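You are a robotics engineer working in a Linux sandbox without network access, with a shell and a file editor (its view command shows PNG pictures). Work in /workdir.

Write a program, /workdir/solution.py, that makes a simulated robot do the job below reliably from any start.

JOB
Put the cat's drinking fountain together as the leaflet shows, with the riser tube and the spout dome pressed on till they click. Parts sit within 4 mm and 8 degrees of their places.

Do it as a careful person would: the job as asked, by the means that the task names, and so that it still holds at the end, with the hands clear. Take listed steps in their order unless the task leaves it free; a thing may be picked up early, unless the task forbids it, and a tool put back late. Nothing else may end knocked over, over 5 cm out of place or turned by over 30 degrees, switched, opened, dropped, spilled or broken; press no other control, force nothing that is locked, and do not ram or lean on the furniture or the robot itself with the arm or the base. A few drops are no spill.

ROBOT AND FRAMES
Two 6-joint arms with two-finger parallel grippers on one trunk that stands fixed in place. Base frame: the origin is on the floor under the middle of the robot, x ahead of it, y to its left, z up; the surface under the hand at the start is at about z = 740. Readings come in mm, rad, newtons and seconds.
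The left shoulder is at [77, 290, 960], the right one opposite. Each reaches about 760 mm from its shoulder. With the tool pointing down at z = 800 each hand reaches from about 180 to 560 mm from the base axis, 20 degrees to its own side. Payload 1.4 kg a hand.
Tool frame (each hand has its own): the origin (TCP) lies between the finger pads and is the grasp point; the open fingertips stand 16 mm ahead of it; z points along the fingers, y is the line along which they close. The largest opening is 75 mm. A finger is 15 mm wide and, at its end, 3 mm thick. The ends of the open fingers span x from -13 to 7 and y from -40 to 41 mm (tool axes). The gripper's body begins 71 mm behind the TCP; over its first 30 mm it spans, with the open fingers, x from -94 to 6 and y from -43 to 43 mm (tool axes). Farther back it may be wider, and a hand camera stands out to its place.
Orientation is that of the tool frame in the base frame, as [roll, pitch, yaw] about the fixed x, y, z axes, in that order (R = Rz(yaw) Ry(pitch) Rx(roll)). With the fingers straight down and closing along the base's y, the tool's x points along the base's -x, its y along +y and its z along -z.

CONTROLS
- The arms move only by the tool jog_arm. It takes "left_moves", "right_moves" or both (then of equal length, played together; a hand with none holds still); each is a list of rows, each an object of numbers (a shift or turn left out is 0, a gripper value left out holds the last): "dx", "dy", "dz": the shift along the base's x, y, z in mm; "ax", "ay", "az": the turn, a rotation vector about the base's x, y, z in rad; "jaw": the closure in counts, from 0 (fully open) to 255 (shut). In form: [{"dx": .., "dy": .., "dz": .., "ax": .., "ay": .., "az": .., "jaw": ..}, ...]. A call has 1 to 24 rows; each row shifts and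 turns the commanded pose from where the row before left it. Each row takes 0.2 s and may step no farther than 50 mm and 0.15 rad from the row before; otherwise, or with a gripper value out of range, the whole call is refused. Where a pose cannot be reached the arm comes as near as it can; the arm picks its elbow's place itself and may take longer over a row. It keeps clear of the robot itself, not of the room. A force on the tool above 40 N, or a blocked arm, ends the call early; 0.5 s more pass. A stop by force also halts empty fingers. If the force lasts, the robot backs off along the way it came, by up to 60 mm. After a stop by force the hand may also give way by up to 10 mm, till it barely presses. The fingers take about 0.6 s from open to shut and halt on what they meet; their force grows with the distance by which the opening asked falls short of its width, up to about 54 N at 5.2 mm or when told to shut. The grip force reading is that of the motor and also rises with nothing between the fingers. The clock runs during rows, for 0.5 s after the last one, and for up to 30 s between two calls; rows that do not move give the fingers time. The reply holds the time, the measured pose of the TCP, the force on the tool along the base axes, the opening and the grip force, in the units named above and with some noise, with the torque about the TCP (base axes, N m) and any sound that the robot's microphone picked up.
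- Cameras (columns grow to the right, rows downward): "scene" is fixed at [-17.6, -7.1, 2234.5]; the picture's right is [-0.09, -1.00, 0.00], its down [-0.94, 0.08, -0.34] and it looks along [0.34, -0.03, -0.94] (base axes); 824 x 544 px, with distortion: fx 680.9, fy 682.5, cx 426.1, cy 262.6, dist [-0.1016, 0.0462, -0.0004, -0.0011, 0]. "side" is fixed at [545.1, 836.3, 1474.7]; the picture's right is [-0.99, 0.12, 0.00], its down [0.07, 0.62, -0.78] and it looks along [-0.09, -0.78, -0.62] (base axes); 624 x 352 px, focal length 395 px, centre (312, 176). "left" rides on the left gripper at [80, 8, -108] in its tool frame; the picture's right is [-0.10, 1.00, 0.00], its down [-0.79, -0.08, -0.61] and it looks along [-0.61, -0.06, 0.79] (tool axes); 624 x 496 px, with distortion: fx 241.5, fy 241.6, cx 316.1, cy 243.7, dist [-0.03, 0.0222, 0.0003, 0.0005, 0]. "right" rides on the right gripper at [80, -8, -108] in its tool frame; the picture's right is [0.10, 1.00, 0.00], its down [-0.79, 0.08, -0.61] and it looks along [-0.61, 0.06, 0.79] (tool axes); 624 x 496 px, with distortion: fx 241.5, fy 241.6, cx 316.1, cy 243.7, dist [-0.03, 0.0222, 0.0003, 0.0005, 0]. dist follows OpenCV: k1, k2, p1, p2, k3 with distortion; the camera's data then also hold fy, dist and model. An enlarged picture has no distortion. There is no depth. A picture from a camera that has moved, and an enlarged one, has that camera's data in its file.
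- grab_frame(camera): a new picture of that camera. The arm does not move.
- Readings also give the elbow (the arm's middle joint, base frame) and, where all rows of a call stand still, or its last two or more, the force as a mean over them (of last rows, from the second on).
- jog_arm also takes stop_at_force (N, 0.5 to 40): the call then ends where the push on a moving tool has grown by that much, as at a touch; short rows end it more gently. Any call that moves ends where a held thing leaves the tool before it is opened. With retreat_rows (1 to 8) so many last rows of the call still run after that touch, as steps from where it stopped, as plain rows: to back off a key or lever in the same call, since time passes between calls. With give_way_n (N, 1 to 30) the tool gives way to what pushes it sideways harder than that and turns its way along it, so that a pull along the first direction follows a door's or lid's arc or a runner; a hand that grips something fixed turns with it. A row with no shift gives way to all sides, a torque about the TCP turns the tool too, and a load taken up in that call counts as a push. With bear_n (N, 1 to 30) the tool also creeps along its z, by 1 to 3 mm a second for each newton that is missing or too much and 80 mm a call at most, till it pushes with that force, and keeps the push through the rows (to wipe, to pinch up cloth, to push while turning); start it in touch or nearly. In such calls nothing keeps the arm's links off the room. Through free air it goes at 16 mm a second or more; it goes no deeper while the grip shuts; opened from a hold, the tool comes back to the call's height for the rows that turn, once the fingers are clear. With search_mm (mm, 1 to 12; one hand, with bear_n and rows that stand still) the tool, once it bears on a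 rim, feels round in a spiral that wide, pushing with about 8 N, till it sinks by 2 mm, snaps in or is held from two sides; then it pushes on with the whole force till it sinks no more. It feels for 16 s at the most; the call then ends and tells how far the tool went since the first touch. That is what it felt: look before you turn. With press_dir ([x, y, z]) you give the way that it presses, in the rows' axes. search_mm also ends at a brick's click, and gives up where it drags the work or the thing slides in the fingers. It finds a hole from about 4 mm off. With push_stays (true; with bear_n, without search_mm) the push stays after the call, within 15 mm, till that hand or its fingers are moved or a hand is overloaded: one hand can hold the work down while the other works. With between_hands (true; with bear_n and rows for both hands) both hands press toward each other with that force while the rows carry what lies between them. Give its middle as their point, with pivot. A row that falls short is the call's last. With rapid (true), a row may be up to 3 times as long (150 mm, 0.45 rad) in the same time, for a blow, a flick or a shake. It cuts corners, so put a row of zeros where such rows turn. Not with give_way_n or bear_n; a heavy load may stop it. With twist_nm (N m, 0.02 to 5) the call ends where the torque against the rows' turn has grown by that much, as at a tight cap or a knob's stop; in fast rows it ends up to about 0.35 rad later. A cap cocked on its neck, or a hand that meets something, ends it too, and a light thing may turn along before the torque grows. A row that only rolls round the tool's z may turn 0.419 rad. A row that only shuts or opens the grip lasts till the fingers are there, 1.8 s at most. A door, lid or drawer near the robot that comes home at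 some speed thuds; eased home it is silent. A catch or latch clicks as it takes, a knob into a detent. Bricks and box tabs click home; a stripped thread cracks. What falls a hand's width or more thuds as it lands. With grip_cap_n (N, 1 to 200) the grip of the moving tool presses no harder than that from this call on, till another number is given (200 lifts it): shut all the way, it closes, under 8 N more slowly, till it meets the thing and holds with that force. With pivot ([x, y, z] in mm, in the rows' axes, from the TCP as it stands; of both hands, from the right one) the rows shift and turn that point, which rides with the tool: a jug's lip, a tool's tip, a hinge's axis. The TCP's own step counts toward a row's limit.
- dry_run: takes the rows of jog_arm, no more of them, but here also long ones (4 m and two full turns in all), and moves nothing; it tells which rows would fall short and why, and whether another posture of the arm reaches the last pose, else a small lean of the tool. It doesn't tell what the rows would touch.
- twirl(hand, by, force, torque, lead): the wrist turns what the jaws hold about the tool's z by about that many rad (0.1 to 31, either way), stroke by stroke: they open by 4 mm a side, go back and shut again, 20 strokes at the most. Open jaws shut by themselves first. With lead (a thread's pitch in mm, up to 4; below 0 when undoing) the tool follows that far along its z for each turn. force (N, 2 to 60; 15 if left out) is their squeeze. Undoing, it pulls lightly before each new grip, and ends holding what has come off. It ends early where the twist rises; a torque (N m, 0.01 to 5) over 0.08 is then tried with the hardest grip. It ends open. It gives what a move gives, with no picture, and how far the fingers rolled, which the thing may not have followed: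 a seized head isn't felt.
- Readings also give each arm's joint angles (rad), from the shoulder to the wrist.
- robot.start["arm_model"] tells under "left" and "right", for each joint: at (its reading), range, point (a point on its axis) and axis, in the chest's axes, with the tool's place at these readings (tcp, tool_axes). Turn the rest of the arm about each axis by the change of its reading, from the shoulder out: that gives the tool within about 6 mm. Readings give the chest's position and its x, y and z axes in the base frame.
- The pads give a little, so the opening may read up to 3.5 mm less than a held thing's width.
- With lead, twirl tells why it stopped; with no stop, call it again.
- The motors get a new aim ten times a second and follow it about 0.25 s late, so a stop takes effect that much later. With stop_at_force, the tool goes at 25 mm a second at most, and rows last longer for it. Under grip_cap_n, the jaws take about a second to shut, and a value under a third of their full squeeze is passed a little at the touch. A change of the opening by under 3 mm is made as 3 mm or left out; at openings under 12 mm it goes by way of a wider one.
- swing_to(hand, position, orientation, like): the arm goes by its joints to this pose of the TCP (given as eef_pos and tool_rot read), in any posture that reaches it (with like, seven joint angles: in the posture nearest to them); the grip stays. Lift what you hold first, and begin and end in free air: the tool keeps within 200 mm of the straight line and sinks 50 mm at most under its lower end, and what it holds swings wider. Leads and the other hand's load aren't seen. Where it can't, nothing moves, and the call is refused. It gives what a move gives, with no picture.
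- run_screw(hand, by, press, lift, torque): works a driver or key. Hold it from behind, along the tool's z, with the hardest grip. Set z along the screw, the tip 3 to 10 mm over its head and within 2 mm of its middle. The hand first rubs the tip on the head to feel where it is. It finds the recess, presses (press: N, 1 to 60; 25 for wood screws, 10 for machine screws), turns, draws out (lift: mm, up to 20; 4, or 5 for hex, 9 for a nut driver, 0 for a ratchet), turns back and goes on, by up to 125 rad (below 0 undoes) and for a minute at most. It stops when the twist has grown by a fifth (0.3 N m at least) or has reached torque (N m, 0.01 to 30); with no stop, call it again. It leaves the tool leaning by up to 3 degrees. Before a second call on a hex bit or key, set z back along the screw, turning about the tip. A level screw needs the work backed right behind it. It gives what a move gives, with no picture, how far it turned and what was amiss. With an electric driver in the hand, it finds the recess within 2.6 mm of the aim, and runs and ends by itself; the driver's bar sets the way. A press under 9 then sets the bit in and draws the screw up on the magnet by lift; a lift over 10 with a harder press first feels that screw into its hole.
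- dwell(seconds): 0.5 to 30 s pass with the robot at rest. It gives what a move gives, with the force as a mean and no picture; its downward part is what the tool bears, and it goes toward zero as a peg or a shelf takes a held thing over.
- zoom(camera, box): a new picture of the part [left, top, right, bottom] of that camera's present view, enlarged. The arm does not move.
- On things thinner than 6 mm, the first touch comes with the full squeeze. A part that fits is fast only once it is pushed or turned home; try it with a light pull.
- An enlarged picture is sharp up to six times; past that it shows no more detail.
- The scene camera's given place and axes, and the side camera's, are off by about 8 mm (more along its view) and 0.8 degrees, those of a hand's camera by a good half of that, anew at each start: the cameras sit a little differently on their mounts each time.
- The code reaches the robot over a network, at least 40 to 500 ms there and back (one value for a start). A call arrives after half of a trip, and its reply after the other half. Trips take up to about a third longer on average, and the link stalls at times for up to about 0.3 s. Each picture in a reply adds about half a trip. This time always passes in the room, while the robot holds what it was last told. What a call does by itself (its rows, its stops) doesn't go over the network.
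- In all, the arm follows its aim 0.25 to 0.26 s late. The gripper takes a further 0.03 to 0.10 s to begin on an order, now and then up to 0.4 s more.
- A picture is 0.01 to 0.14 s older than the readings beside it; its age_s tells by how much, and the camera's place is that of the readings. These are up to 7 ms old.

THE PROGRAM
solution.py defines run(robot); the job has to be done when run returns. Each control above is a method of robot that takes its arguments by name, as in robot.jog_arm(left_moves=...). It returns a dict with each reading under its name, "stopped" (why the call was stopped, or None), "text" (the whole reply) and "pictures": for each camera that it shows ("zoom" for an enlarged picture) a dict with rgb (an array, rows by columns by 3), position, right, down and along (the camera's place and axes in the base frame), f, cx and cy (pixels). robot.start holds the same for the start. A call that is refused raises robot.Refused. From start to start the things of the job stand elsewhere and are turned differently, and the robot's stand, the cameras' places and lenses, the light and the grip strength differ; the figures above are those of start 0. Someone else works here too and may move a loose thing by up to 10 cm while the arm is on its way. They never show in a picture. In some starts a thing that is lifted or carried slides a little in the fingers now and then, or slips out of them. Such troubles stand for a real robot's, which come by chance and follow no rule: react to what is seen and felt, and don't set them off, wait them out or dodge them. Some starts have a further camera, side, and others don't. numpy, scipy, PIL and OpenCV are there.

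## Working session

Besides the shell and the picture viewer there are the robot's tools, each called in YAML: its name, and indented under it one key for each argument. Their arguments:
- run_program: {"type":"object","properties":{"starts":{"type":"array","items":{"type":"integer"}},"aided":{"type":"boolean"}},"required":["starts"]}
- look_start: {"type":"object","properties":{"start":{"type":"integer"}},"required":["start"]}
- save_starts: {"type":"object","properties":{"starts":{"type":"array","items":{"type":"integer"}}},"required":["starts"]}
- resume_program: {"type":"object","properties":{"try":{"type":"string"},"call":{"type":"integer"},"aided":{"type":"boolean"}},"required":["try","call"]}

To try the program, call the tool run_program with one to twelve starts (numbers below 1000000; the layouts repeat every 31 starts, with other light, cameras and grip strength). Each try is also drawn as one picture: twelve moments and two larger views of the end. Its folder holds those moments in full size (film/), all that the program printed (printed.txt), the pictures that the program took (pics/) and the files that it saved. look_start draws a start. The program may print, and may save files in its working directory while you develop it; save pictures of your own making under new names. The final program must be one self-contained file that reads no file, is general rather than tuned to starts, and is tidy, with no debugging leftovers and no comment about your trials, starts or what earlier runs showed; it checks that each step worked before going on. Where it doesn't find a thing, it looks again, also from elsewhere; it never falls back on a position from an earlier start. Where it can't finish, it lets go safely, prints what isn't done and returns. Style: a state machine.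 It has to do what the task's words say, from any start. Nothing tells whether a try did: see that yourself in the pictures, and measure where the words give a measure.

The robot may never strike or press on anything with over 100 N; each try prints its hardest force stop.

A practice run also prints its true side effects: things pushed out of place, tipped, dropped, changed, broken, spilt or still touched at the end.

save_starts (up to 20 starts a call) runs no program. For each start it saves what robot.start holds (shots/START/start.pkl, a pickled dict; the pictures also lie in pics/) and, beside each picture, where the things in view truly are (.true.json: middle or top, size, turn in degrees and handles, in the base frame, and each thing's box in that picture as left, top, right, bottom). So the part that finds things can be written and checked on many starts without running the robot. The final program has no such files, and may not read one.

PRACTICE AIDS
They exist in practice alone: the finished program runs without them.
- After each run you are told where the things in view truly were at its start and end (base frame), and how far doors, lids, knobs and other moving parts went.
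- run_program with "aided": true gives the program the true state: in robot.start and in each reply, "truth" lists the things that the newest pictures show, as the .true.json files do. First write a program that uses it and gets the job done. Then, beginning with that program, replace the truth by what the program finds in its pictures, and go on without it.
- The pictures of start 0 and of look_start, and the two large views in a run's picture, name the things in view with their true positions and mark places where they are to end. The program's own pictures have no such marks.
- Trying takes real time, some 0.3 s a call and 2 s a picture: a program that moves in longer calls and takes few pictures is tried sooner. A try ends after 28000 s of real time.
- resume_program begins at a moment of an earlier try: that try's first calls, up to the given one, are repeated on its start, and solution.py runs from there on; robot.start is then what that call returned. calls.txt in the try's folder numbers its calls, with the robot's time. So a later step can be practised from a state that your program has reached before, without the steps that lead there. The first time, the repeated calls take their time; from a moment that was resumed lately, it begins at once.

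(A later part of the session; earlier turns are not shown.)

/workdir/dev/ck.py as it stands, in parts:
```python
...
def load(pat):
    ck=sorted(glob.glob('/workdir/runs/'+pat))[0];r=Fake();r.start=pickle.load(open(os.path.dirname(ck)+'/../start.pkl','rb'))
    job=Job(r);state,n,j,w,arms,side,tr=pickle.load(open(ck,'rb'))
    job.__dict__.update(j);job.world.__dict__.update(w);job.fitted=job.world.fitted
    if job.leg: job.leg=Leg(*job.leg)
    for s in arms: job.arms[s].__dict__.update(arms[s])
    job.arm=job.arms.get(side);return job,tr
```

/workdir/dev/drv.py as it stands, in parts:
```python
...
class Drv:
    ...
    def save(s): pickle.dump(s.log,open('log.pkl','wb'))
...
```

View /workdir/start0/pics/000_scene.png

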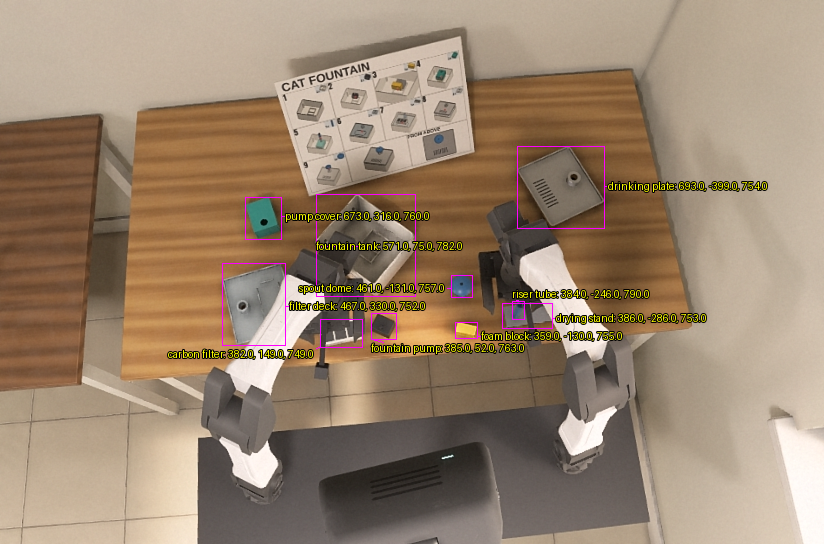

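```bash
cd /workdir; ls runs runs/023_start12 runs/023_start12/film; cat dev/sum.sh dev/ck.py dev/ov.py dev/off.py; cat /tmp/t1.py /tmp/t2.py; python -c "
import json
for t in json.load(open('shots/19/pics/000_scene.true.json')) if True else []: print(t)
" 2>&1 | head -30; ls shots/19 shots/19/pics
```

```text
runs:
001_start0
003_start18
004_start18
004_start5
005_start18
006_start6
007_start6
008_start18
009_start15
010_start12
010_start18
011_start18
012_start18
013_start18
014_start18
015_start18
016_start18
017_start18
018_start18
018_start9
019_start18
019_start9
020_start18
020_start49
021_start18
022_start18
022_start6
023_start12
023_start18
023_start6

runs/023_start12:
calls.txt
ck
film
film.png
joints.txt
log.txt
ov
pics
printed.txt
solution.py
start.pkl

runs/023_start12/film:
00_0s.png
01_28s.png
02_55s.png
03_83s.png
04_108s.png
05_135s.png
06_163s.png
07_205s.png
08_255s.png
09_325s.png
10_404s.png
11_474s.png
#!/bin/bash
# short summary of a run's log
for d in /workdir/runs/$1*; do echo "## $d"; grep -E '^!!|PASS|^== .* (choose|finish|recover)|^== end|Error|  !! TRUTH moved|heard|stopped|File' $d/log.txt | grep -v 'TRUTH moved tank' | cut -c1-${2:-170}; done
exec(open('/workdir/dev/h.py').read())
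class Fake:
    class Refused(Exception): pass
def load(pat):
    ck=sorted(glob.glob('/workdir/runs/'+pat))[0];r=Fake();r.start=pickle.load(open(os.path.dirname(ck)+'/../start.pkl','rb'))
    job=Job(r);state,n,j,w,arms,side,tr=pickle.load(open(ck,'rb'))
    job.__dict__.update(j);job.world.__dict__.update(w);job.fitted=job.world.fitted
    if job.leg: job.leg=Leg(*job.leg)
    for s in arms: job.arms[s].__dict__.update(arms[s])
    job.arm=job.arms.get(side);return job,tr
import sys,glob
from PIL import Image,ImageDraw
items=[]
for a in sys.argv[1:]:
    if '_' in a and not a.endswith('g'): run=glob.glob('/workdir/runs/%s'%a)[0];continue
    if a.isdigit():
        fs=sorted(glob.glob(run+'/ov/*.jpg'),key=lambda f:abs(int(f.split('/')[-1][:-4])-int(a)));items.append(fs[0])
    else: items.append(glob.glob(run+'/'+a)[0])
cols=min(3,len(items)) if len(items)!=4 else 2;rows=(len(items)+cols-1)//cols
w,h=(624,496) if cols<3 else (480,382)
W=Image.new('RGB',(cols*w,rows*h))
for k,f in enumerate(items):
    im=Image.open(f);im.thumbnail((w,h));ImageDraw.Draw(im).text((4,4),'/'.join(f.split('/')[3::2]),fill=(255,255,0));W.paste(im,((k%cols)*w,(k//cols)*h))
W.save('/tmp/m.png')
"""Offline world from a saved start with the true places."""
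exec(open('/workdir/dev/h.py').read())
LEAF={0:(862,21,-78),2:(850,263,-90),4:(862,240,-84),5:(847,193,-101),6:(801,197,-87),7:(835,239,-97),8:(802,-40,-86),10:(749,203,-86),12:(773,144,-99),14:(783,-63,-97),15:(877,6,-100),16:(795,20,-86),17:(839,60,-92),18:(714,-8,-81)}
import time
class Fake:
    class Refused(Exception): pass
    def __init__(s,n): s.start=pickle.load(open(f'/workdir/shots/{n}/start.pkl','rb'))
def truth(n):
    T={}
    for f in glob.glob(f'/workdir/shots/{n}/pics/*.true.json'):
        for t in json.load(open(f))['things']: T[SHORT[t['name']]]=t
    return T
def world_of(n):
    w=World(Fake(n));T=truth(n)
    for k,t in T.items():
        if k in SHAPES: w.put(k,None,tpose(t),spread(1,1))
    if 'leaflet' not in T and 'leaflet' in SHAPES:
        x,y,a=LEAF.get(n,(860,50,-90));w.put('leaflet',None,flat(x,y,740,rad(a)),spread(1,1))
    w.table=w.corners(w.things())[:,:2]
    return w
exec(open('/workdir/dev/off.py').read())
for n in map(int,sys.argv[1:]):
    w=world_of(n);t0=time.time()
    P=best_tank_pose(w,list(PLACES))
    d=lambda T:'(%.0f,%.0f|%.0f)'%(T[0,3],T[1,3],deg(yaw_of(T)))
    print(n,'tank',d(w.pose('tank')),'->',None if P is None else d(P),'%.1fs'%(time.time()-t0))
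    for name in (['tank'] if P is not None else [])+list(PLACES):
        out=[];t0=time.time()
        for k in range(4):
            goal=P if name=='tank' else w.pose('tank')@PLACES[name]
            leg=Planner(w,name).route(goal)
            if leg is None: out.append('NONE');break
            a=w.arms[leg.side];T0=w.pose(name)@leg.take;T1=leg.target@leg.grip
            out.append('%s w%d tilt%.0f room %.2f %.2f'%(leg.side[0],leg.width,deg(np.arccos(-T0[2,2])),joint_room(a.joints(T0)),joint_room(a.joints(T1)))+('' if leg.final else ' via '+d(leg.target)))
            w.put(name,None,leg.target,spread(1,1))
            if leg.final: break
        if name!='tank': w.put(name,'tank',PLACES[name],spread(1,1))
        print('   %-7s'%name,' ; '.join(out),'%.1fs'%(time.time()-t0))
exec(open('/workdir/dev/off.py').read())
for n in map(int,sys.argv[1:]):
    w=World(Fake(n));T=truth(n);pic=w.robot.start['pictures']['scene']
    w.view=lambda source,points,margin:View(pic,w.pose('scene camera'))
    S=Search(w,'scene');out=[];t0=time.time()
    for name in COLOURS:
        reach = 10 + 0.14 * np.ptp(SHAPES[name].corners, axis=0).max()
        sp=S.spots(name,4);res=[S.best_turn(name,S.view,s,reach) for s in sp]
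        if not res: out.append(name+':none');continue
        k=int(np.argmax([r[0] for r in res]));wo,P=res[k]
        second=max([r[0] for r in res if norm(r[1][:2,3]-P[:2,3])>40]+[0])
        if wo>0.4:
            w.put(name,None,P,standing_doubt(name,P,30,10));w.measure(name,'scene',S.view)
        t=T.get(name)
        if t is None: out.append('%s:%d %.2f/%.2f (%.0f,%.0f|%.0f)'%(name,k,wo,second,P[0,3],P[1,3],deg(yaw_of(P))));continue
        e=norm(P[:2,3]-t['centre'][:2]);a=deg(wrap(yaw_of(P)-rad(t['yaw']),2*np.pi/SYMMETRY.get(name,1)))
        out.append('%s:%d %.2f/%.2f'%(name,k,wo,second)+(' !!%.0fmm'%e if e>45 else ' !%.0f°'%a if abs(a)>12 and name!='stand' else ''))
    print(n,'%.0fs'%(time.time()-t0),' | '.join(out),flush=True)
    Image.fromarray(overlay(S.view,[(SHAPES[k],w.pose(k)) for k in w.things()])).save('/tmp/s%d.png'%n)
time_s
things
shots/19:
pics
start.pkl

shots/19/pics:
000_left.json
000_left.png
000_left.true.json
000_right.json
000_right.png
000_right.true.json
000_scene.json
000_scene.png
000_scene.true.json
000_side.json
000_side.png
000_side.true.json
```

View /workdir/runs/023_start12/film.png

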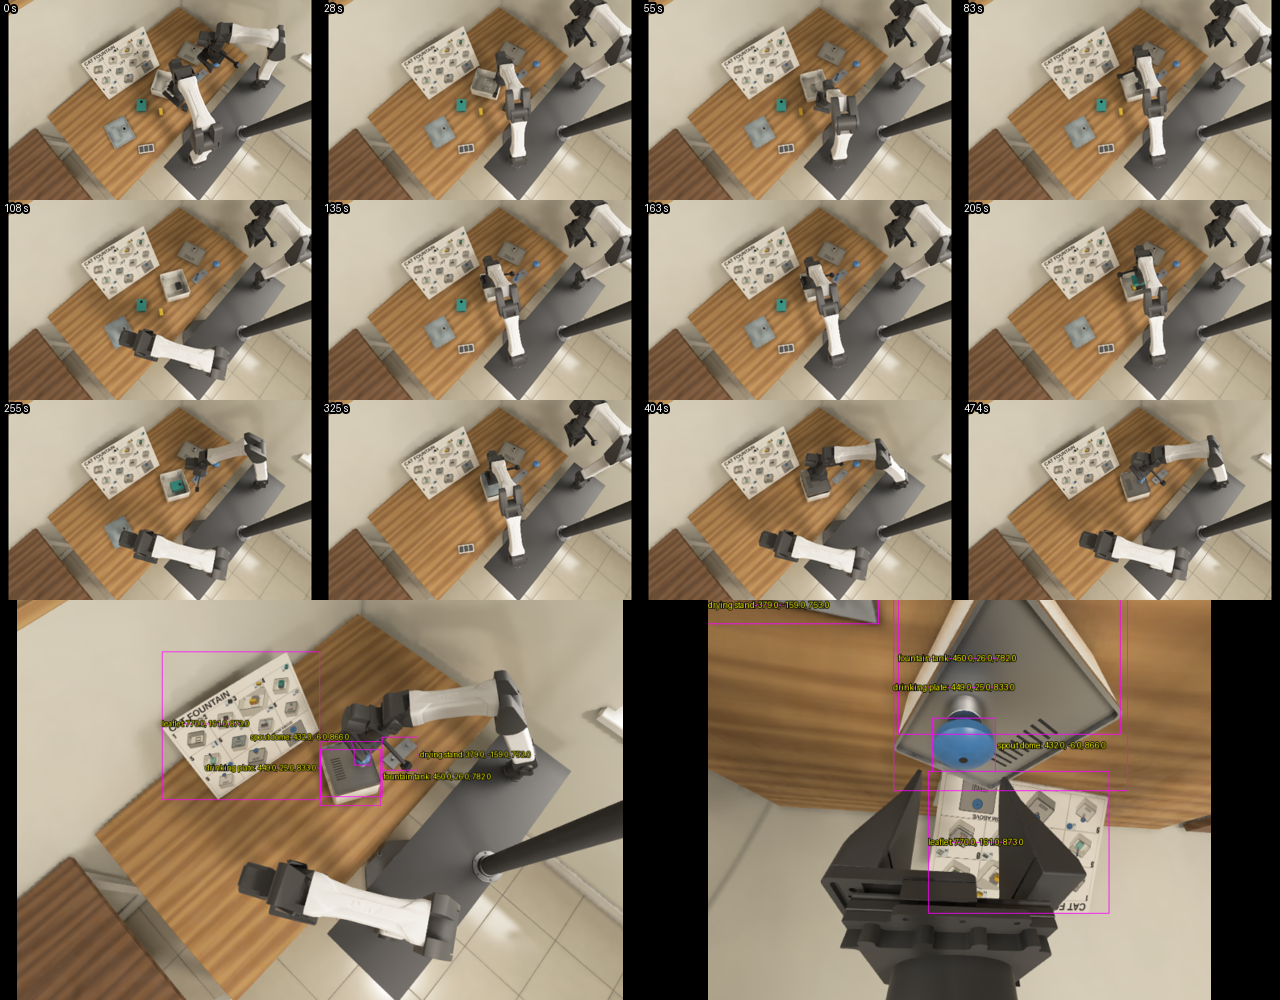

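```bash
cd /workdir; dev/sum.sh 023_start12 200; cat runs/023_start12/printed.txt | tail -30
```

```text
## /workdir/runs/023_start12
== #8 t=6 real=14 choose None 
== #26 t=41 real=85 choose tank true c=[450.0, 27.0, 782.0] yaw=150.0 tilt=0 z=[740.0, 825.0] | est [449.1  24.8 740.1] yaw 149.3 lean 0.3
  !! TRUTH moved pump [304.0, 81.0, 763.0] -69.0 -> [304.0, 79.0, 763.0] -64.0 #33
  PASS pump 8.2 True height -0.9 -> 0.1 [ 0.2 -0.9 -0.2 -0.1  0.6  0.3] ([744.0, 792.0], 3)
== #48 t=82 real=163 choose pump true c=[437.0, 3.0, 767.0] yaw=150.0 tilt=0 z=[744.0, 790.0] | est [435.1   0.5 743.8] yaw 149.7 lean 0.3
!! setback not where expected: foam
== #58 t=100 real=192 recover foam true c=[397.0, 210.0, 790.0] yaw=-39.0 tilt=0 z=[775.0, 805.0] | est [396.1 209.2 775.6] yaw -39.3 lean 0.1
== #63 t=108 real=204 choose foam true c=[396.0, 210.0, 755.0] yaw=-38.0 tilt=0 z=[740.0, 770.0] | est [396. 210. 740.] yaw -38.0 lean 0.0
  PASS foam 8.2 False height 31.2 -> 32.7 [-0.3 -5.6 31.7 -3.1  0.4 -0.5] ([775.0, 808.0], 6)
  PASS foam 8.2 False height 31.7 -> 32.7 [ 2.4 -5.4 31.8 -2.3 -0.3 -0.7] ([775.0, 808.0], 6)
  PASS foam 8.2 False height 8.1 -> 8.9 [ 3.0  0.8  8.6  0.8 -0.8 -0.1] ([753.0, 784.0], 2)
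  PASS foam 8.2 False height 5.8 -> 7.7 [ 1.1 -1.1  7.1 -2.0  0.8  0.4] ([751.0, 783.0], 5)
  PASS foam 8.2 False height 6.2 -> 7.7 [ 0.5 -2.3  7.4 -1.3  0.7  0.1] ([751.0, 783.0], 4)
  PASS foam 8.2 True height -1.1 -> 0.3 [-0.1 -0.2  0.1  0.8 -0.5 -0.1] ([744.0, 775.0], 2)
== #115 t=184 real=386 choose foam true c=[453.0, 30.0, 759.0] yaw=-30.0 tilt=0 z=[744.0, 774.0] | est [451.5  30.  744. ] yaw -29.7 lean 0.2
  !! TRUTH moved foam [453.0, 31.0, 758.0] -30.0 -> [453.0, 31.0, 763.0] -30.0 #131
  PASS cover 8.2 False height 7.6 -> 8.7 [ 0.3  0.5  7.9 -1.0  0.6  0.9] ([752.0, 793.0], 1)
  PASS cover 8.2 False height 7.8 -> 8.9 [ 0.6 -0.8  8.6 -0.3 -0.1  0.3] ([753.0, 793.0], 0)
  !! TRUTH moved foam [455.0, 30.0, 764.0] -30.0 -> [451.0, 32.0, 763.0] -30.0 #139
  !! TRUTH moved foam [451.0, 32.0, 763.0] -30.0 -> [456.0, 29.0, 764.0] -30.0 #140
  PASS cover 8.2 True height -0.3 -> 0.2 [-0.3 -0.6 -0.0  0.2 -0.0  0.3] ([744.0, 785.0], 1)
== #149 t=235 real=506 choose cover true c=[443.0, 13.0, 765.0] yaw=150.0 tilt=2 z=[744.0, 786.0] | est [440.7  12.5 744.4] yaw 149.2 lean 0.5
  PASS riser 12 True height 1.4 -> 0.7 [ 1.7 -0.5  0.6  0.0 -0.3 -0.1] ([780.0, 865.0], 0)
  #174 right {} F [0.3, -0.8, 14.5] op 14.8 59.7 | heard: snap
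== #179 t=283 real=609 choose riser true c=[433.0, -5.0, 821.0] yaw=-46.0 tilt=0 z=[778.0, 863.0] | est [432.8  -4.6 778.1] yaw -45.8 lean 0.2
  PASS deck 69 True height 56.0 -> 55.6 [-0.5 -2.2 55.1 -0.3 -0.1 -0.5] ([849.0, 874.0], 0)
  PASS deck 31 False height 30.0 -> 30.3 [ 2.5 -1.2 29.3 -0.4 -0.6 -0.1] ([823.0, 849.0], 1)
  PASS deck 31 False height 30.9 -> 30.6 [ 4.7 -2.2 28.8 -0.6 -1.1  0.3] ([821.0, 849.0], 1)
  PASS deck 31 True height 18.4 -> 20.1 [ 0.3  0.1 19.4  0.2  0.4  0.0] ([813.0, 838.0], 0)
== #216 t=336 real=728 choose deck true c=[451.0, 25.0, 806.0] yaw=150.0 tilt=0 z=[794.0, 818.0] | est [451.   24.8 794.1] yaw 148.7 lean 0.1
  PASS filter 5.3 True height -0.2 -> 0.0 [ 3.2  0.4 -0.6 -0.7 -0.2  0.2] ([797.0, 816.0], 0)
== #237 t=366 real=794 choose filter true c=[467.0, 51.0, 806.0] yaw=-30.0 tilt=0 z=[797.0, 815.0] | est [467.2  50.6 797.1] yaw -31.3 lean 0.1
  PASS plate 44 True height 32.4 -> 34.0 [-0.9  0.3 32.8 -0.6 -0.0  0.1] ([851.0, 881.0], 1)
  PASS plate 6 False height 4.4 -> 5.8 [-1.4 -0.3  2.4 -2.2  1.3  0.2] ([819.0, 852.0], 2)
  PASS plate 6 False height 10.0 -> 6.3 [ 0.8  0.3  5.7 -0.1 -0.3  0.4] ([824.0, 853.0], 0)
  PASS plate 6 True height -1.0 -> -0.5 [-0.9 -0.2 -0.8 -0.2  0.1  0.0] ([819.0, 846.0], 0)
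== #275 t=427 real=931 choose plate true c=[449.0, 25.0, 833.0] yaw=150.0 tilt=0 z=[819.0, 846.0] | est [449.5  25.6 819.1] yaw 148.9 lean 0.2
  PASS dome 15 True height 3.8 -> 2.9 [ 0.6 -0.1  2.6  0.5 -0.0 -0.3] ([850.0, 885.0], 1)
  #300 right {} F [-1.4, -0.2, 18.4] op 47.1 59.5 | heard: snap
== #305 t=474 real=1037 choose dome true c=[432.0, -6.0, 866.0] yaw=-16.0 tilt=0 z=[849.0, 883.0] | est [432.3  -4.1 848.8] yaw -16.3 lean 0.3
== #305 t=474 real=1037 finish dome 
== end #305 t=474 real=1037 ['pump', 'foam', 'cover', 'riser', 'deck', 'filter', 'plate', 'dome']
foam: not where expected: foam
end 305 calls ['pump', 'foam', 'cover', 'riser', 'deck', 'filter', 'plate', 'dome']
```

```bash
cd /workdir; grep -iE 'slip|left the|leaves|thud|fell|lost' runs/*/log.txt runs/*/printed.txt | cut -c1-330 | head -30; echo; grep -E 'TRUTH moved' runs/*/log.txt | grep -v 'moved tank' | cut -c1-200 | head -50
```

```text
runs/019_start18/log.txt:  #54 left {} F [0.0, -1.3, -0.3] op 34.4 4.5 | stopped in row 5 (left hand): the held thing left the tool; the commanded pose is now the measured one
runs/019_start18/log.txt:!! setback stopped in row 5 (left hand): the held thing left the tool; the commanded pose is now the measured one
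runs/019_start18/log.txt:  #172 right {} F [-0.9, 0.2, 0.8] op 36.0 4.2 | stopped in row 8 (right hand): the held thing left the tool; the commanded pose is now the measured one
runs/019_start18/log.txt:  #172 lower r [ 0.2 -0.4 -9.9  0.2  0.2 -0.3] -> [  2.0   0.1 -11.2   0.5  -0.3  -0.4] F [-0.9  0.2  0.8] calls 1 stopped in row 8 (right hand): the held thing left the tool; the commanded pose is now the measured one
runs/019_start18/log.txt:!! setback stopped in row 8 (right hand): the held thing left the tool; the commanded pose is now the measured one
runs/020_start49/log.txt:  #444 left {} F [0.8, 0.0, 0.4] op 14.9 1.5 | stopped in row 2 (left hand): the held thing left the tool; the commanded pose is now the measured one
runs/020_start49/log.txt:FOAM 15 14.9 1.5 {'name': 'foam block', 'centre': [401.0, 216.0, 755.0], 'size': [44.0, 22.0, 30.0], 'yaw': -33.0, 'tilt': 0, 'foot_top_z': [740.0, 770.0]} stopped in row 2 (left hand): the held thing left the tool; the commanded pose is now the measured one
runs/021_start18/log.txt:  #37 left {} F [1.4, -1.3, 0.0] op 0.0 40.1 | stopped in row 13 (left hand): the held thing left the tool; the commanded pose is now the measured one
runs/021_start18/log.txt:  #37 move l [ -9.6  -4.2 -77.3  -0.8   0.3  -0.3] -> [-1.6 -0.0 -6.9 -0.1  0.0 -0.1] F [ 1.4 -1.3  0. ] calls 1 stopped in row 13 (left hand): the held thing left the tool; the commanded pose is now the measured one
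runs/023_start6/log.txt:  #141 right {} F [0.2, -0.1, 0.1] op 24.9 0.0 | heard: thud
runs/019_start18/printed.txt:foam: stopped in row 5 (left hand): the held thing left the tool; the commanded pose is now the measured one
runs/019_start18/printed.txt:foam: stopped in row 8 (right hand): the held thing left the tool; the commanded pose is now the measured one

runs/019_start18/log.txt:  !! TRUTH moved pump [263.0, 89.0, 763.0] 64.0 -> [260.0, 91.0, 763.0] 55.0 #33
runs/019_start18/log.txt:  !! TRUTH moved cover [508.0, 228.0, 760.0] -150.0 -> [508.0, 227.0, 761.0] -169.0 #215
runs/020_start18/log.txt:  !! TRUTH moved cover [508.0, 228.0, 760.0] -150.0 -> [508.0, 228.0, 760.0] -168.0 #31
runs/021_start18/log.txt:  !! TRUTH moved cover [507.0, 228.0, 760.0] -149.0 -> [507.0, 230.0, 760.0] -168.0 #31
runs/023_start12/log.txt:  !! TRUTH moved pump [304.0, 81.0, 763.0] -69.0 -> [304.0, 79.0, 763.0] -64.0 #33
runs/023_start12/log.txt:  !! TRUTH moved foam [453.0, 31.0, 758.0] -30.0 -> [453.0, 31.0, 763.0] -30.0 #131
runs/023_start12/log.txt:  !! TRUTH moved foam [455.0, 30.0, 764.0] -30.0 -> [451.0, 32.0, 763.0] -30.0 #139
runs/023_start12/log.txt:  !! TRUTH moved foam [451.0, 32.0, 763.0] -30.0 -> [456.0, 29.0, 764.0] -30.0 #140
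runs/023_start6/log.txt:  !! TRUTH moved foam [416.0, 215.0, 755.0] -98.0 -> [427.0, 212.0, 756.0] -101.0 #55
```

```bash
cd /workdir; python - <<'E'
import json,glob
for n in range(20):
    T={}
    for f in glob.glob(f'shots/{n}/pics/*.true.json'):
        for t in json.load(open(f))['things']: T[t['name']]=t
    print(n,'side' if glob.glob(f'shots/{n}/pics/*side.png') else '    ',' '.join('%s(%d,%d|%d%s)'%(k.split()[-1][:5],t['centre'][0],t['centre'][1],t['yaw'],'' if t.get('tilt',0)<3 or k=='leaflet' else ' T%d'%t['tilt']) for k,t in sorted(T.items())))
E
```

```text
0 side filte(382,149|-83) plate(693,-399|-159) stand(386,-286|-86) deck(467,330|12) block(359,-130|-108) pump(385,52|60) tank(571,75|-133) cover(673,316|105) tube(384,-246|-86) dome(461,-131|174)
1 side filte(311,465|156) plate(578,-257|-23) stand(392,-244|-86) deck(492,451|105) block(485,-5|-71) pump(401,134|-84) tank(556,135|-83) cover(578,-79|-127) tube(389,-204|-86) dome(350,-392|1)
2 side filte(440,381|-33) plate(606,-109|47) stand(377,-85|-90) deck(564,537|-21) block(448,-57|128) pump(539,318|-91) tank(476,165|134) cover(666,325|35) tube(377,-45|-90) dome(559,-284|-97)
3 side filte(282,459|44) plate(479,-203|-122) stand(292,-269|-117) deck(463,494|-143) block(239,74|-39) pump(257,218|101) tank(473,61|55) leafl(726,-22|-90) cover(390,252|160) tube(310,-233|-117) dome(267,-147|162)
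4 side filte(417,277|65) plate(671,-119|23) stand(440,-135|-78) deck(472,518|18) block(614,52|125) pump(658,232|-137) tank(469,126|-179) cover(541,271|-112) tube(431,-96|-78) dome(499,-190|-162 T54)
5 side filte(378,393|-73) plate(722,-290|-33) stand(451,-268|-97) deck(520,329|-172) block(580,183|-119) pump(417,499|-24) tank(592,33|85) cover(420,88|-9) tube(456,-229|-97) dome(425,-127|71)
6 side filte(378,571|-174) plate(619,-219|106) stand(398,-252|-111) deck(531,376|155) block(416,215|-98) pump(282,197|-6) tank(408,69|176) cover(337,427|165) tube(412,-215|-111) dome(309,-207|87)
7 side filte(419,467|19) plate(681,-278|168) stand(373,-304|-92) deck(501,308|109) block(517,-128|129) pump(369,82|84) tank(516,81|-107) cover(336,358|-111) tube(375,-264|-92) dome(415,-78|-74)
8 side filte(303,206|-129) plate(500,-366|80) stand(316,-378|-74) deck(439,379|156) block(417,-212|-41) pump(263,392|23) tank(424,-28|-100) cover(466,135|74) tube(305,-340|-74) dome(285,-54|128)
9 side filte(247,141|-148) plate(496,-133|-176) stand(247,-242|-70) deck(354,409|-96) block(232,-76|75) pump(308,273|126) tank(465,95|-31) leafl(705,126|-90) cover(442,263|5) tube(234,-205|-70) dome(342,-237|-159)
10 side filte(544,409|75) plate(578,-227|173) stand(326,-155|-122) deck(345,473|2) block(353,102|74) pump(263,177|112) tank(485,60|171) cover(526,205|-63) tube(347,-121|-122) dome(374,-330|-150)
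11 side filte(298,254|131) plate(530,-381|135) stand(308,-383|-60) deck(511,372|-55) block(335,5|31) pump(468,0|-155) tank(480,-133|9) cover(466,175|1) tube(288,-348|-60) dome(315,-253|-172)
12 side filte(307,432|52) plate(540,-260|-166) stand(380,-158|-93) deck(498,476|165) block(400,209|-39) pump(304,81|-69) tank(489,59|-153) cover(515,266|-136) tube(382,-118|-93) dome(354,-307|-105)
13 side filte(364,-129|-108) plate(542,-331|5) stand(365,-336|-96) deck(449,291|-3) block(443,-165|89) pump(349,131|89) tank(521,-35|11) cover(642,207|-121) tube(369,-296|-96) dome(477,-457|-89)
14 side filte(464,235|50) plate(601,-401|164) stand(376,-336|-121) deck(655,321|128) block(334,-119|95) pump(322,33|7) tank(483,32|60) cover(333,239|-158) tube(396,-301|-121) dome(434,-137|49)
15 side filte(454,339|-23) plate(582,-426|-19) stand(393,-340|-72) deck(582,152|174) block(431,28|-50) pump(680,-61|-146) tank(506,-109|-164) cover(410,187|-115) tube(381,-302|-72) dome(411,-466|-58)
16 side filte(372,444|-92) plate(558,-169|96) stand(335,-274|-86) deck(675,430|93) block(435,-174|-2) pump(387,184|-126) tank(479,51|173) cover(535,205|120) tube(332,-234|-86) dome(422,-330|85)
17 side filte(348,220|-19) plate(524,-197|-5) stand(385,-267|-96) deck(568,243|-3) block(378,16|-24) pump(588,387|65) tank(582,53|1) cover(395,114|58) tube(389,-227|-96) dome(302,-251|-66)
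18 side filte(256,244|-164) plate(450,-341|-62) stand(240,-294|-114) deck(420,402|-125) block(401,217|-34) pump(263,89|64) tank(418,46|-6) cover(507,228|-149) tube(256,-257|-114) dome(414,-118|105)
19 side filte(369,453|-77) plate(490,-230|-19) stand(281,-257|-127) deck(516,202|171) block(388,145|-98) pump(321,228|-158) tank(459,16|4) cover(279,-20|-93) tube(305,-225|-127) dome(265,-313|-107)
```

```bash
cd /workdir; python - <<'E'
import re,glob,collections,numpy as np
D=collections.defaultdict(list)
for f in glob.glob('runs/02[23]*/log.txt'):
    for l in open(f):
        m=re.search(r'see (\w+) (\w+) m=([\d.]+) sh=([\d.]+)',l)
        if m and float(m[4])>0.3: D[m[2]].append(float(m[3]))
for k,v in D.items(): print(k,len(v),np.percentile(v,[0,2,10,50,90]).round(2))
E
grep -n -B12 -A25 'held thing left' runs/021_start18/log.txt | cut -c1-220 | sed -n 1,45p; grep -E '255' runs/023_start12/log.txt | head -3; grep -E "F .* op " runs/023_start12/log.txt | cut -c1-100 | head -20
```

```text
pump 139 [0.26 0.36 0.5  0.61 0.7 ]
riser 42 [0.14 0.15 0.41 0.62 0.75]
plate 30 [0.48 0.49 0.56 0.7  0.77]
stand 8 [0.5  0.5  0.5  0.62 0.69]
tank 174 [0.65 0.69 0.72 0.8  0.87]
dome 19 [0.43 0.44 0.48 0.77 0.85]
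foam 56 [0.07 0.38 0.47 0.69 0.76]
filter 26 [0.78 0.8  0.82 0.89 0.92]
cover 33 [0.39 0.4  0.43 0.69 0.82]
deck 24 [0.39 0.4  0.44 0.72 0.76]
37-  #27 see left cover m=0.71 sh=1.00 d=[ 2.0 -0.2  1.8  0.1 -0.3  0.2] sd=[1.0 0.9 1.8 0.5 0.4 0.6] 0.1s
38-  #28 move l [ -1.4  10.1 -28.4   0.6   1.2  -0.0] -> [-0.5  0.5 -0.4  0.2  0.3  0.3] F [-1.3  0.5  1.1] calls 1 
39-== #28 t=50 real=69 take cover true c=[507.0, 228.0, 760.0] yaw=-149.0 tilt=0 z=[740.0, 780.0] | est [507.6 228.4 739.8] yaw -149.2 lean 0.1
40-  #29 see left cover m=0.70 sh=1.00 d=[ 0.4  1.3 -0.1  0.2 -0.3 -0.1] sd=[1.1 2.3 1.3 0.5 0.5 0.5] 0.1s
41-  #30 move l [ -1.5   1.4 -29.8   0.1   0.0   0.2] -> [ 0.3  0.7 -1.4  0.3 -0.3  0.0] F [-1.  -0.9  1.1] calls 1 
42-  !! TRUTH moved cover [507.0, 228.0, 760.0] -149.0 -> [507.0, 230.0, 760.0] -168.0 #31
43-  #31 left {} F [0.5, -0.5, -0.3] op 56.7 54.7 | 
44-  #32 move l [ 0.0  0.0 35.0  0.0  0.0  0.0] -> [ 0.9  0.9  2.4  0.0 -0.2  0.1] F [-0.7  0.3 -0.6] calls 1 
45-  #33 see left cover m=0.61 sh=0.83 d=[-0.4  1.9  0.2 -0.4  0.2 -0.2] sd=[1.6 2.0 2.1 3.0 3.0 3.0] 0.1s
46-== #33 t=55 real=78 carry cover true c=[506.0, 230.0, 792.0] yaw=-168.0 tilt=0 z=[772.0, 812.0] | est [506.6 230.4 772.6] yaw -167.4 lean 0.5
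47-  #36 see left tank m=0.81 sh=0.62 d=[-12.8  -7.5  -3.2  -0.3   0.4   0.0] sd=[7.0 6.9 5.1 1.6 1.6 1.7] 0.2s
48-  #36 see left cover m=0.60 sh=0.85 d=[ 0.2  0.2 -6.8  0.6 -0.2  0.3] sd=[1.5 1.5 1.5 3.1 3.1 3.0] 0.2s
49:  #37 left {} F [1.4, -1.3, 0.0] op 0.0 40.1 | stopped in row 13 (left hand): the held thing left the tool; the commanded pose is now the measured one
50:  #37 move l [ -9.6  -4.2 -77.3  -0.8   0.3  -0.3] -> [-1.6 -0.0 -6.9 -0.1  0.0 -0.1] F [ 1.4 -1.3  0. ] calls 1 stopped in row 13 (left hand): the held thing left the tool; the commanded pose is now the measured one
51-  #38 see left tank m=0.82 sh=0.52 d=[-0.0 -0.4  0.3 -0.1  0.1  0.1] sd=[2.7 2.5 2.1 0.7 0.7 0.7] 0.2s
52-  #38 see left cover m=0.14 sh=0.83 d=[-0.6  0.6 -0.1 -0.2 -0.2  0.1] sd=[0.4 0.4 0.5 0.7 0.7 0.6] 0.4s
53-Traceback (most recent call last):
54-  File "<string>", line 67, in experiment
55-  File "<string>", line 35, in exp_seek
56-  File "/workdir/dev/p9_job.py", line 119, in look_at_work
57-    return self.look(margin, ['tank', *self.fitted], ['tank'])
58-           ~~~~~~~~~^^^^^^^^^^^^^^^^^^^^^^^^^^^^^^^^^^^^^^^^^^
59-  File "/workdir/dev/p9_job.py", line 114, in look
60-    raise Setback('not where expected: ' + ', '.join(sorted(gone)))
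61-<run_path>.Setback: not where expected: cover
62-
  #255 trace r  F [-1.8 -0.3 -2. ] calls 2 
  #16 left {} F [1.0, -1.2, 0.6] op 2.7 59.4 | 
  #33 left {} F [0.1, 0.8, 0.1] op 44.1 60.0 | 
  #56 left {} F [-0.9, -0.5, 0.5] op 23.6 54.8 | 
  #70 left {} F [-0.3, -0.1, 0.4] op 23.6 58.1 | 
  #123 left {} F [0.2, -0.5, -0.8] op 56.6 59.9 | 
  #158 right {} F [0.0, 0.2, -0.4] op 14.8 59.9 | 
  #174 right {} F [0.3, -0.8, 14.5] op 14.8 59.7 | heard: snap
  #187 left {} F [-0.7, 0.0, 0.7] op 27.0 60.2 | 
  #223 left {} F [0.2, 0.2, -0.4] op 44.8 60.3 | 
  #246 right {} F [-1.2, -0.2, -0.9] op 31.5 60.1 | 
  #283 right {} F [-0.8, 0.3, -0.6] op 47.1 59.9 | 
  #300 right {} F [-1.4, -0.2, 18.4] op 47.1 59.5 | heard: snap
```

```bash
cd /workdir; python - <<'E'
from PIL import Image
import json
W=Image.new('RGB',(1500,1000))
for k,(n,name) in enumerate([(19,'spout dome'),(4,'spout dome'),(5,'drinking plate')]):
    for j,cam in enumerate(('scene','right')):
        t=[t for t in json.load(open(f'shots/{n}/pics/000_{cam}.true.json'))['things'] if t['name']==name]
        if not t: continue
        print(n,cam,t[0])
        b=t[0]['box'];cx,cy=(b[0]+b[2])/2,(b[1]+b[3])/2;r=50 if n!=5 else 130
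        W.paste(Image.open(f'shots/{n}/pics/000_{cam}.png').crop((cx-r,cy-r,cx+r,cy+r)).resize((500,500),Image.BICUBIC),(500*k,500*j))
W.save('/tmp/m.png')
E
```

```text
19 scene {'name': 'spout dome', 'centre': [265.0, -313.0, 765.0], 'size': [50.0, 50.0, 34.0], 'yaw': -107.0, 'tilt': 0, 'foot_top_z': [748.0, 782.0], 'box': [203, 250, 234, 281]}
19 right {'name': 'spout dome', 'centre': [265.0, -313.0, 765.0], 'size': [50.0, 50.0, 34.0], 'yaw': -107.0, 'tilt': 0, 'foot_top_z': [748.0, 782.0], 'box': [141, 67, 193, 120]}
4 scene {'name': 'spout dome', 'centre': [499.0, -190.0, 760.0], 'size': [50.0, 50.0, 34.0], 'yaw': -162.0, 'tilt': 54, 'foot_top_z': [725.0, 794.0], 'box': [401, 91, 420, 114]}
4 right {'name': 'spout dome', 'centre': [499.0, -190.0, 760.0], 'size': [50.0, 50.0, 34.0], 'yaw': -162.0, 'tilt': 54, 'foot_top_z': [725.0, 794.0], 'box': [251, 234, 271, 254]}
5 scene {'name': 'drinking plate', 'centre': [722.0, -290.0, 754.0], 'size': [170.0, 150.0, 27.0], 'yaw': -33.0, 'tilt': 0, 'foot_top_z': [740.0, 767.0], 'box': [221, 278, 330, 387]}
5 right {'name': 'drinking plate', 'centre': [722.0, -290.0, 754.0], 'size': [170.0, 150.0, 27.0], 'yaw': -33.0, 'tilt': 0, 'foot_top_z': [740.0, 767.0], 'box': [309, 317, 376, 374]}
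```

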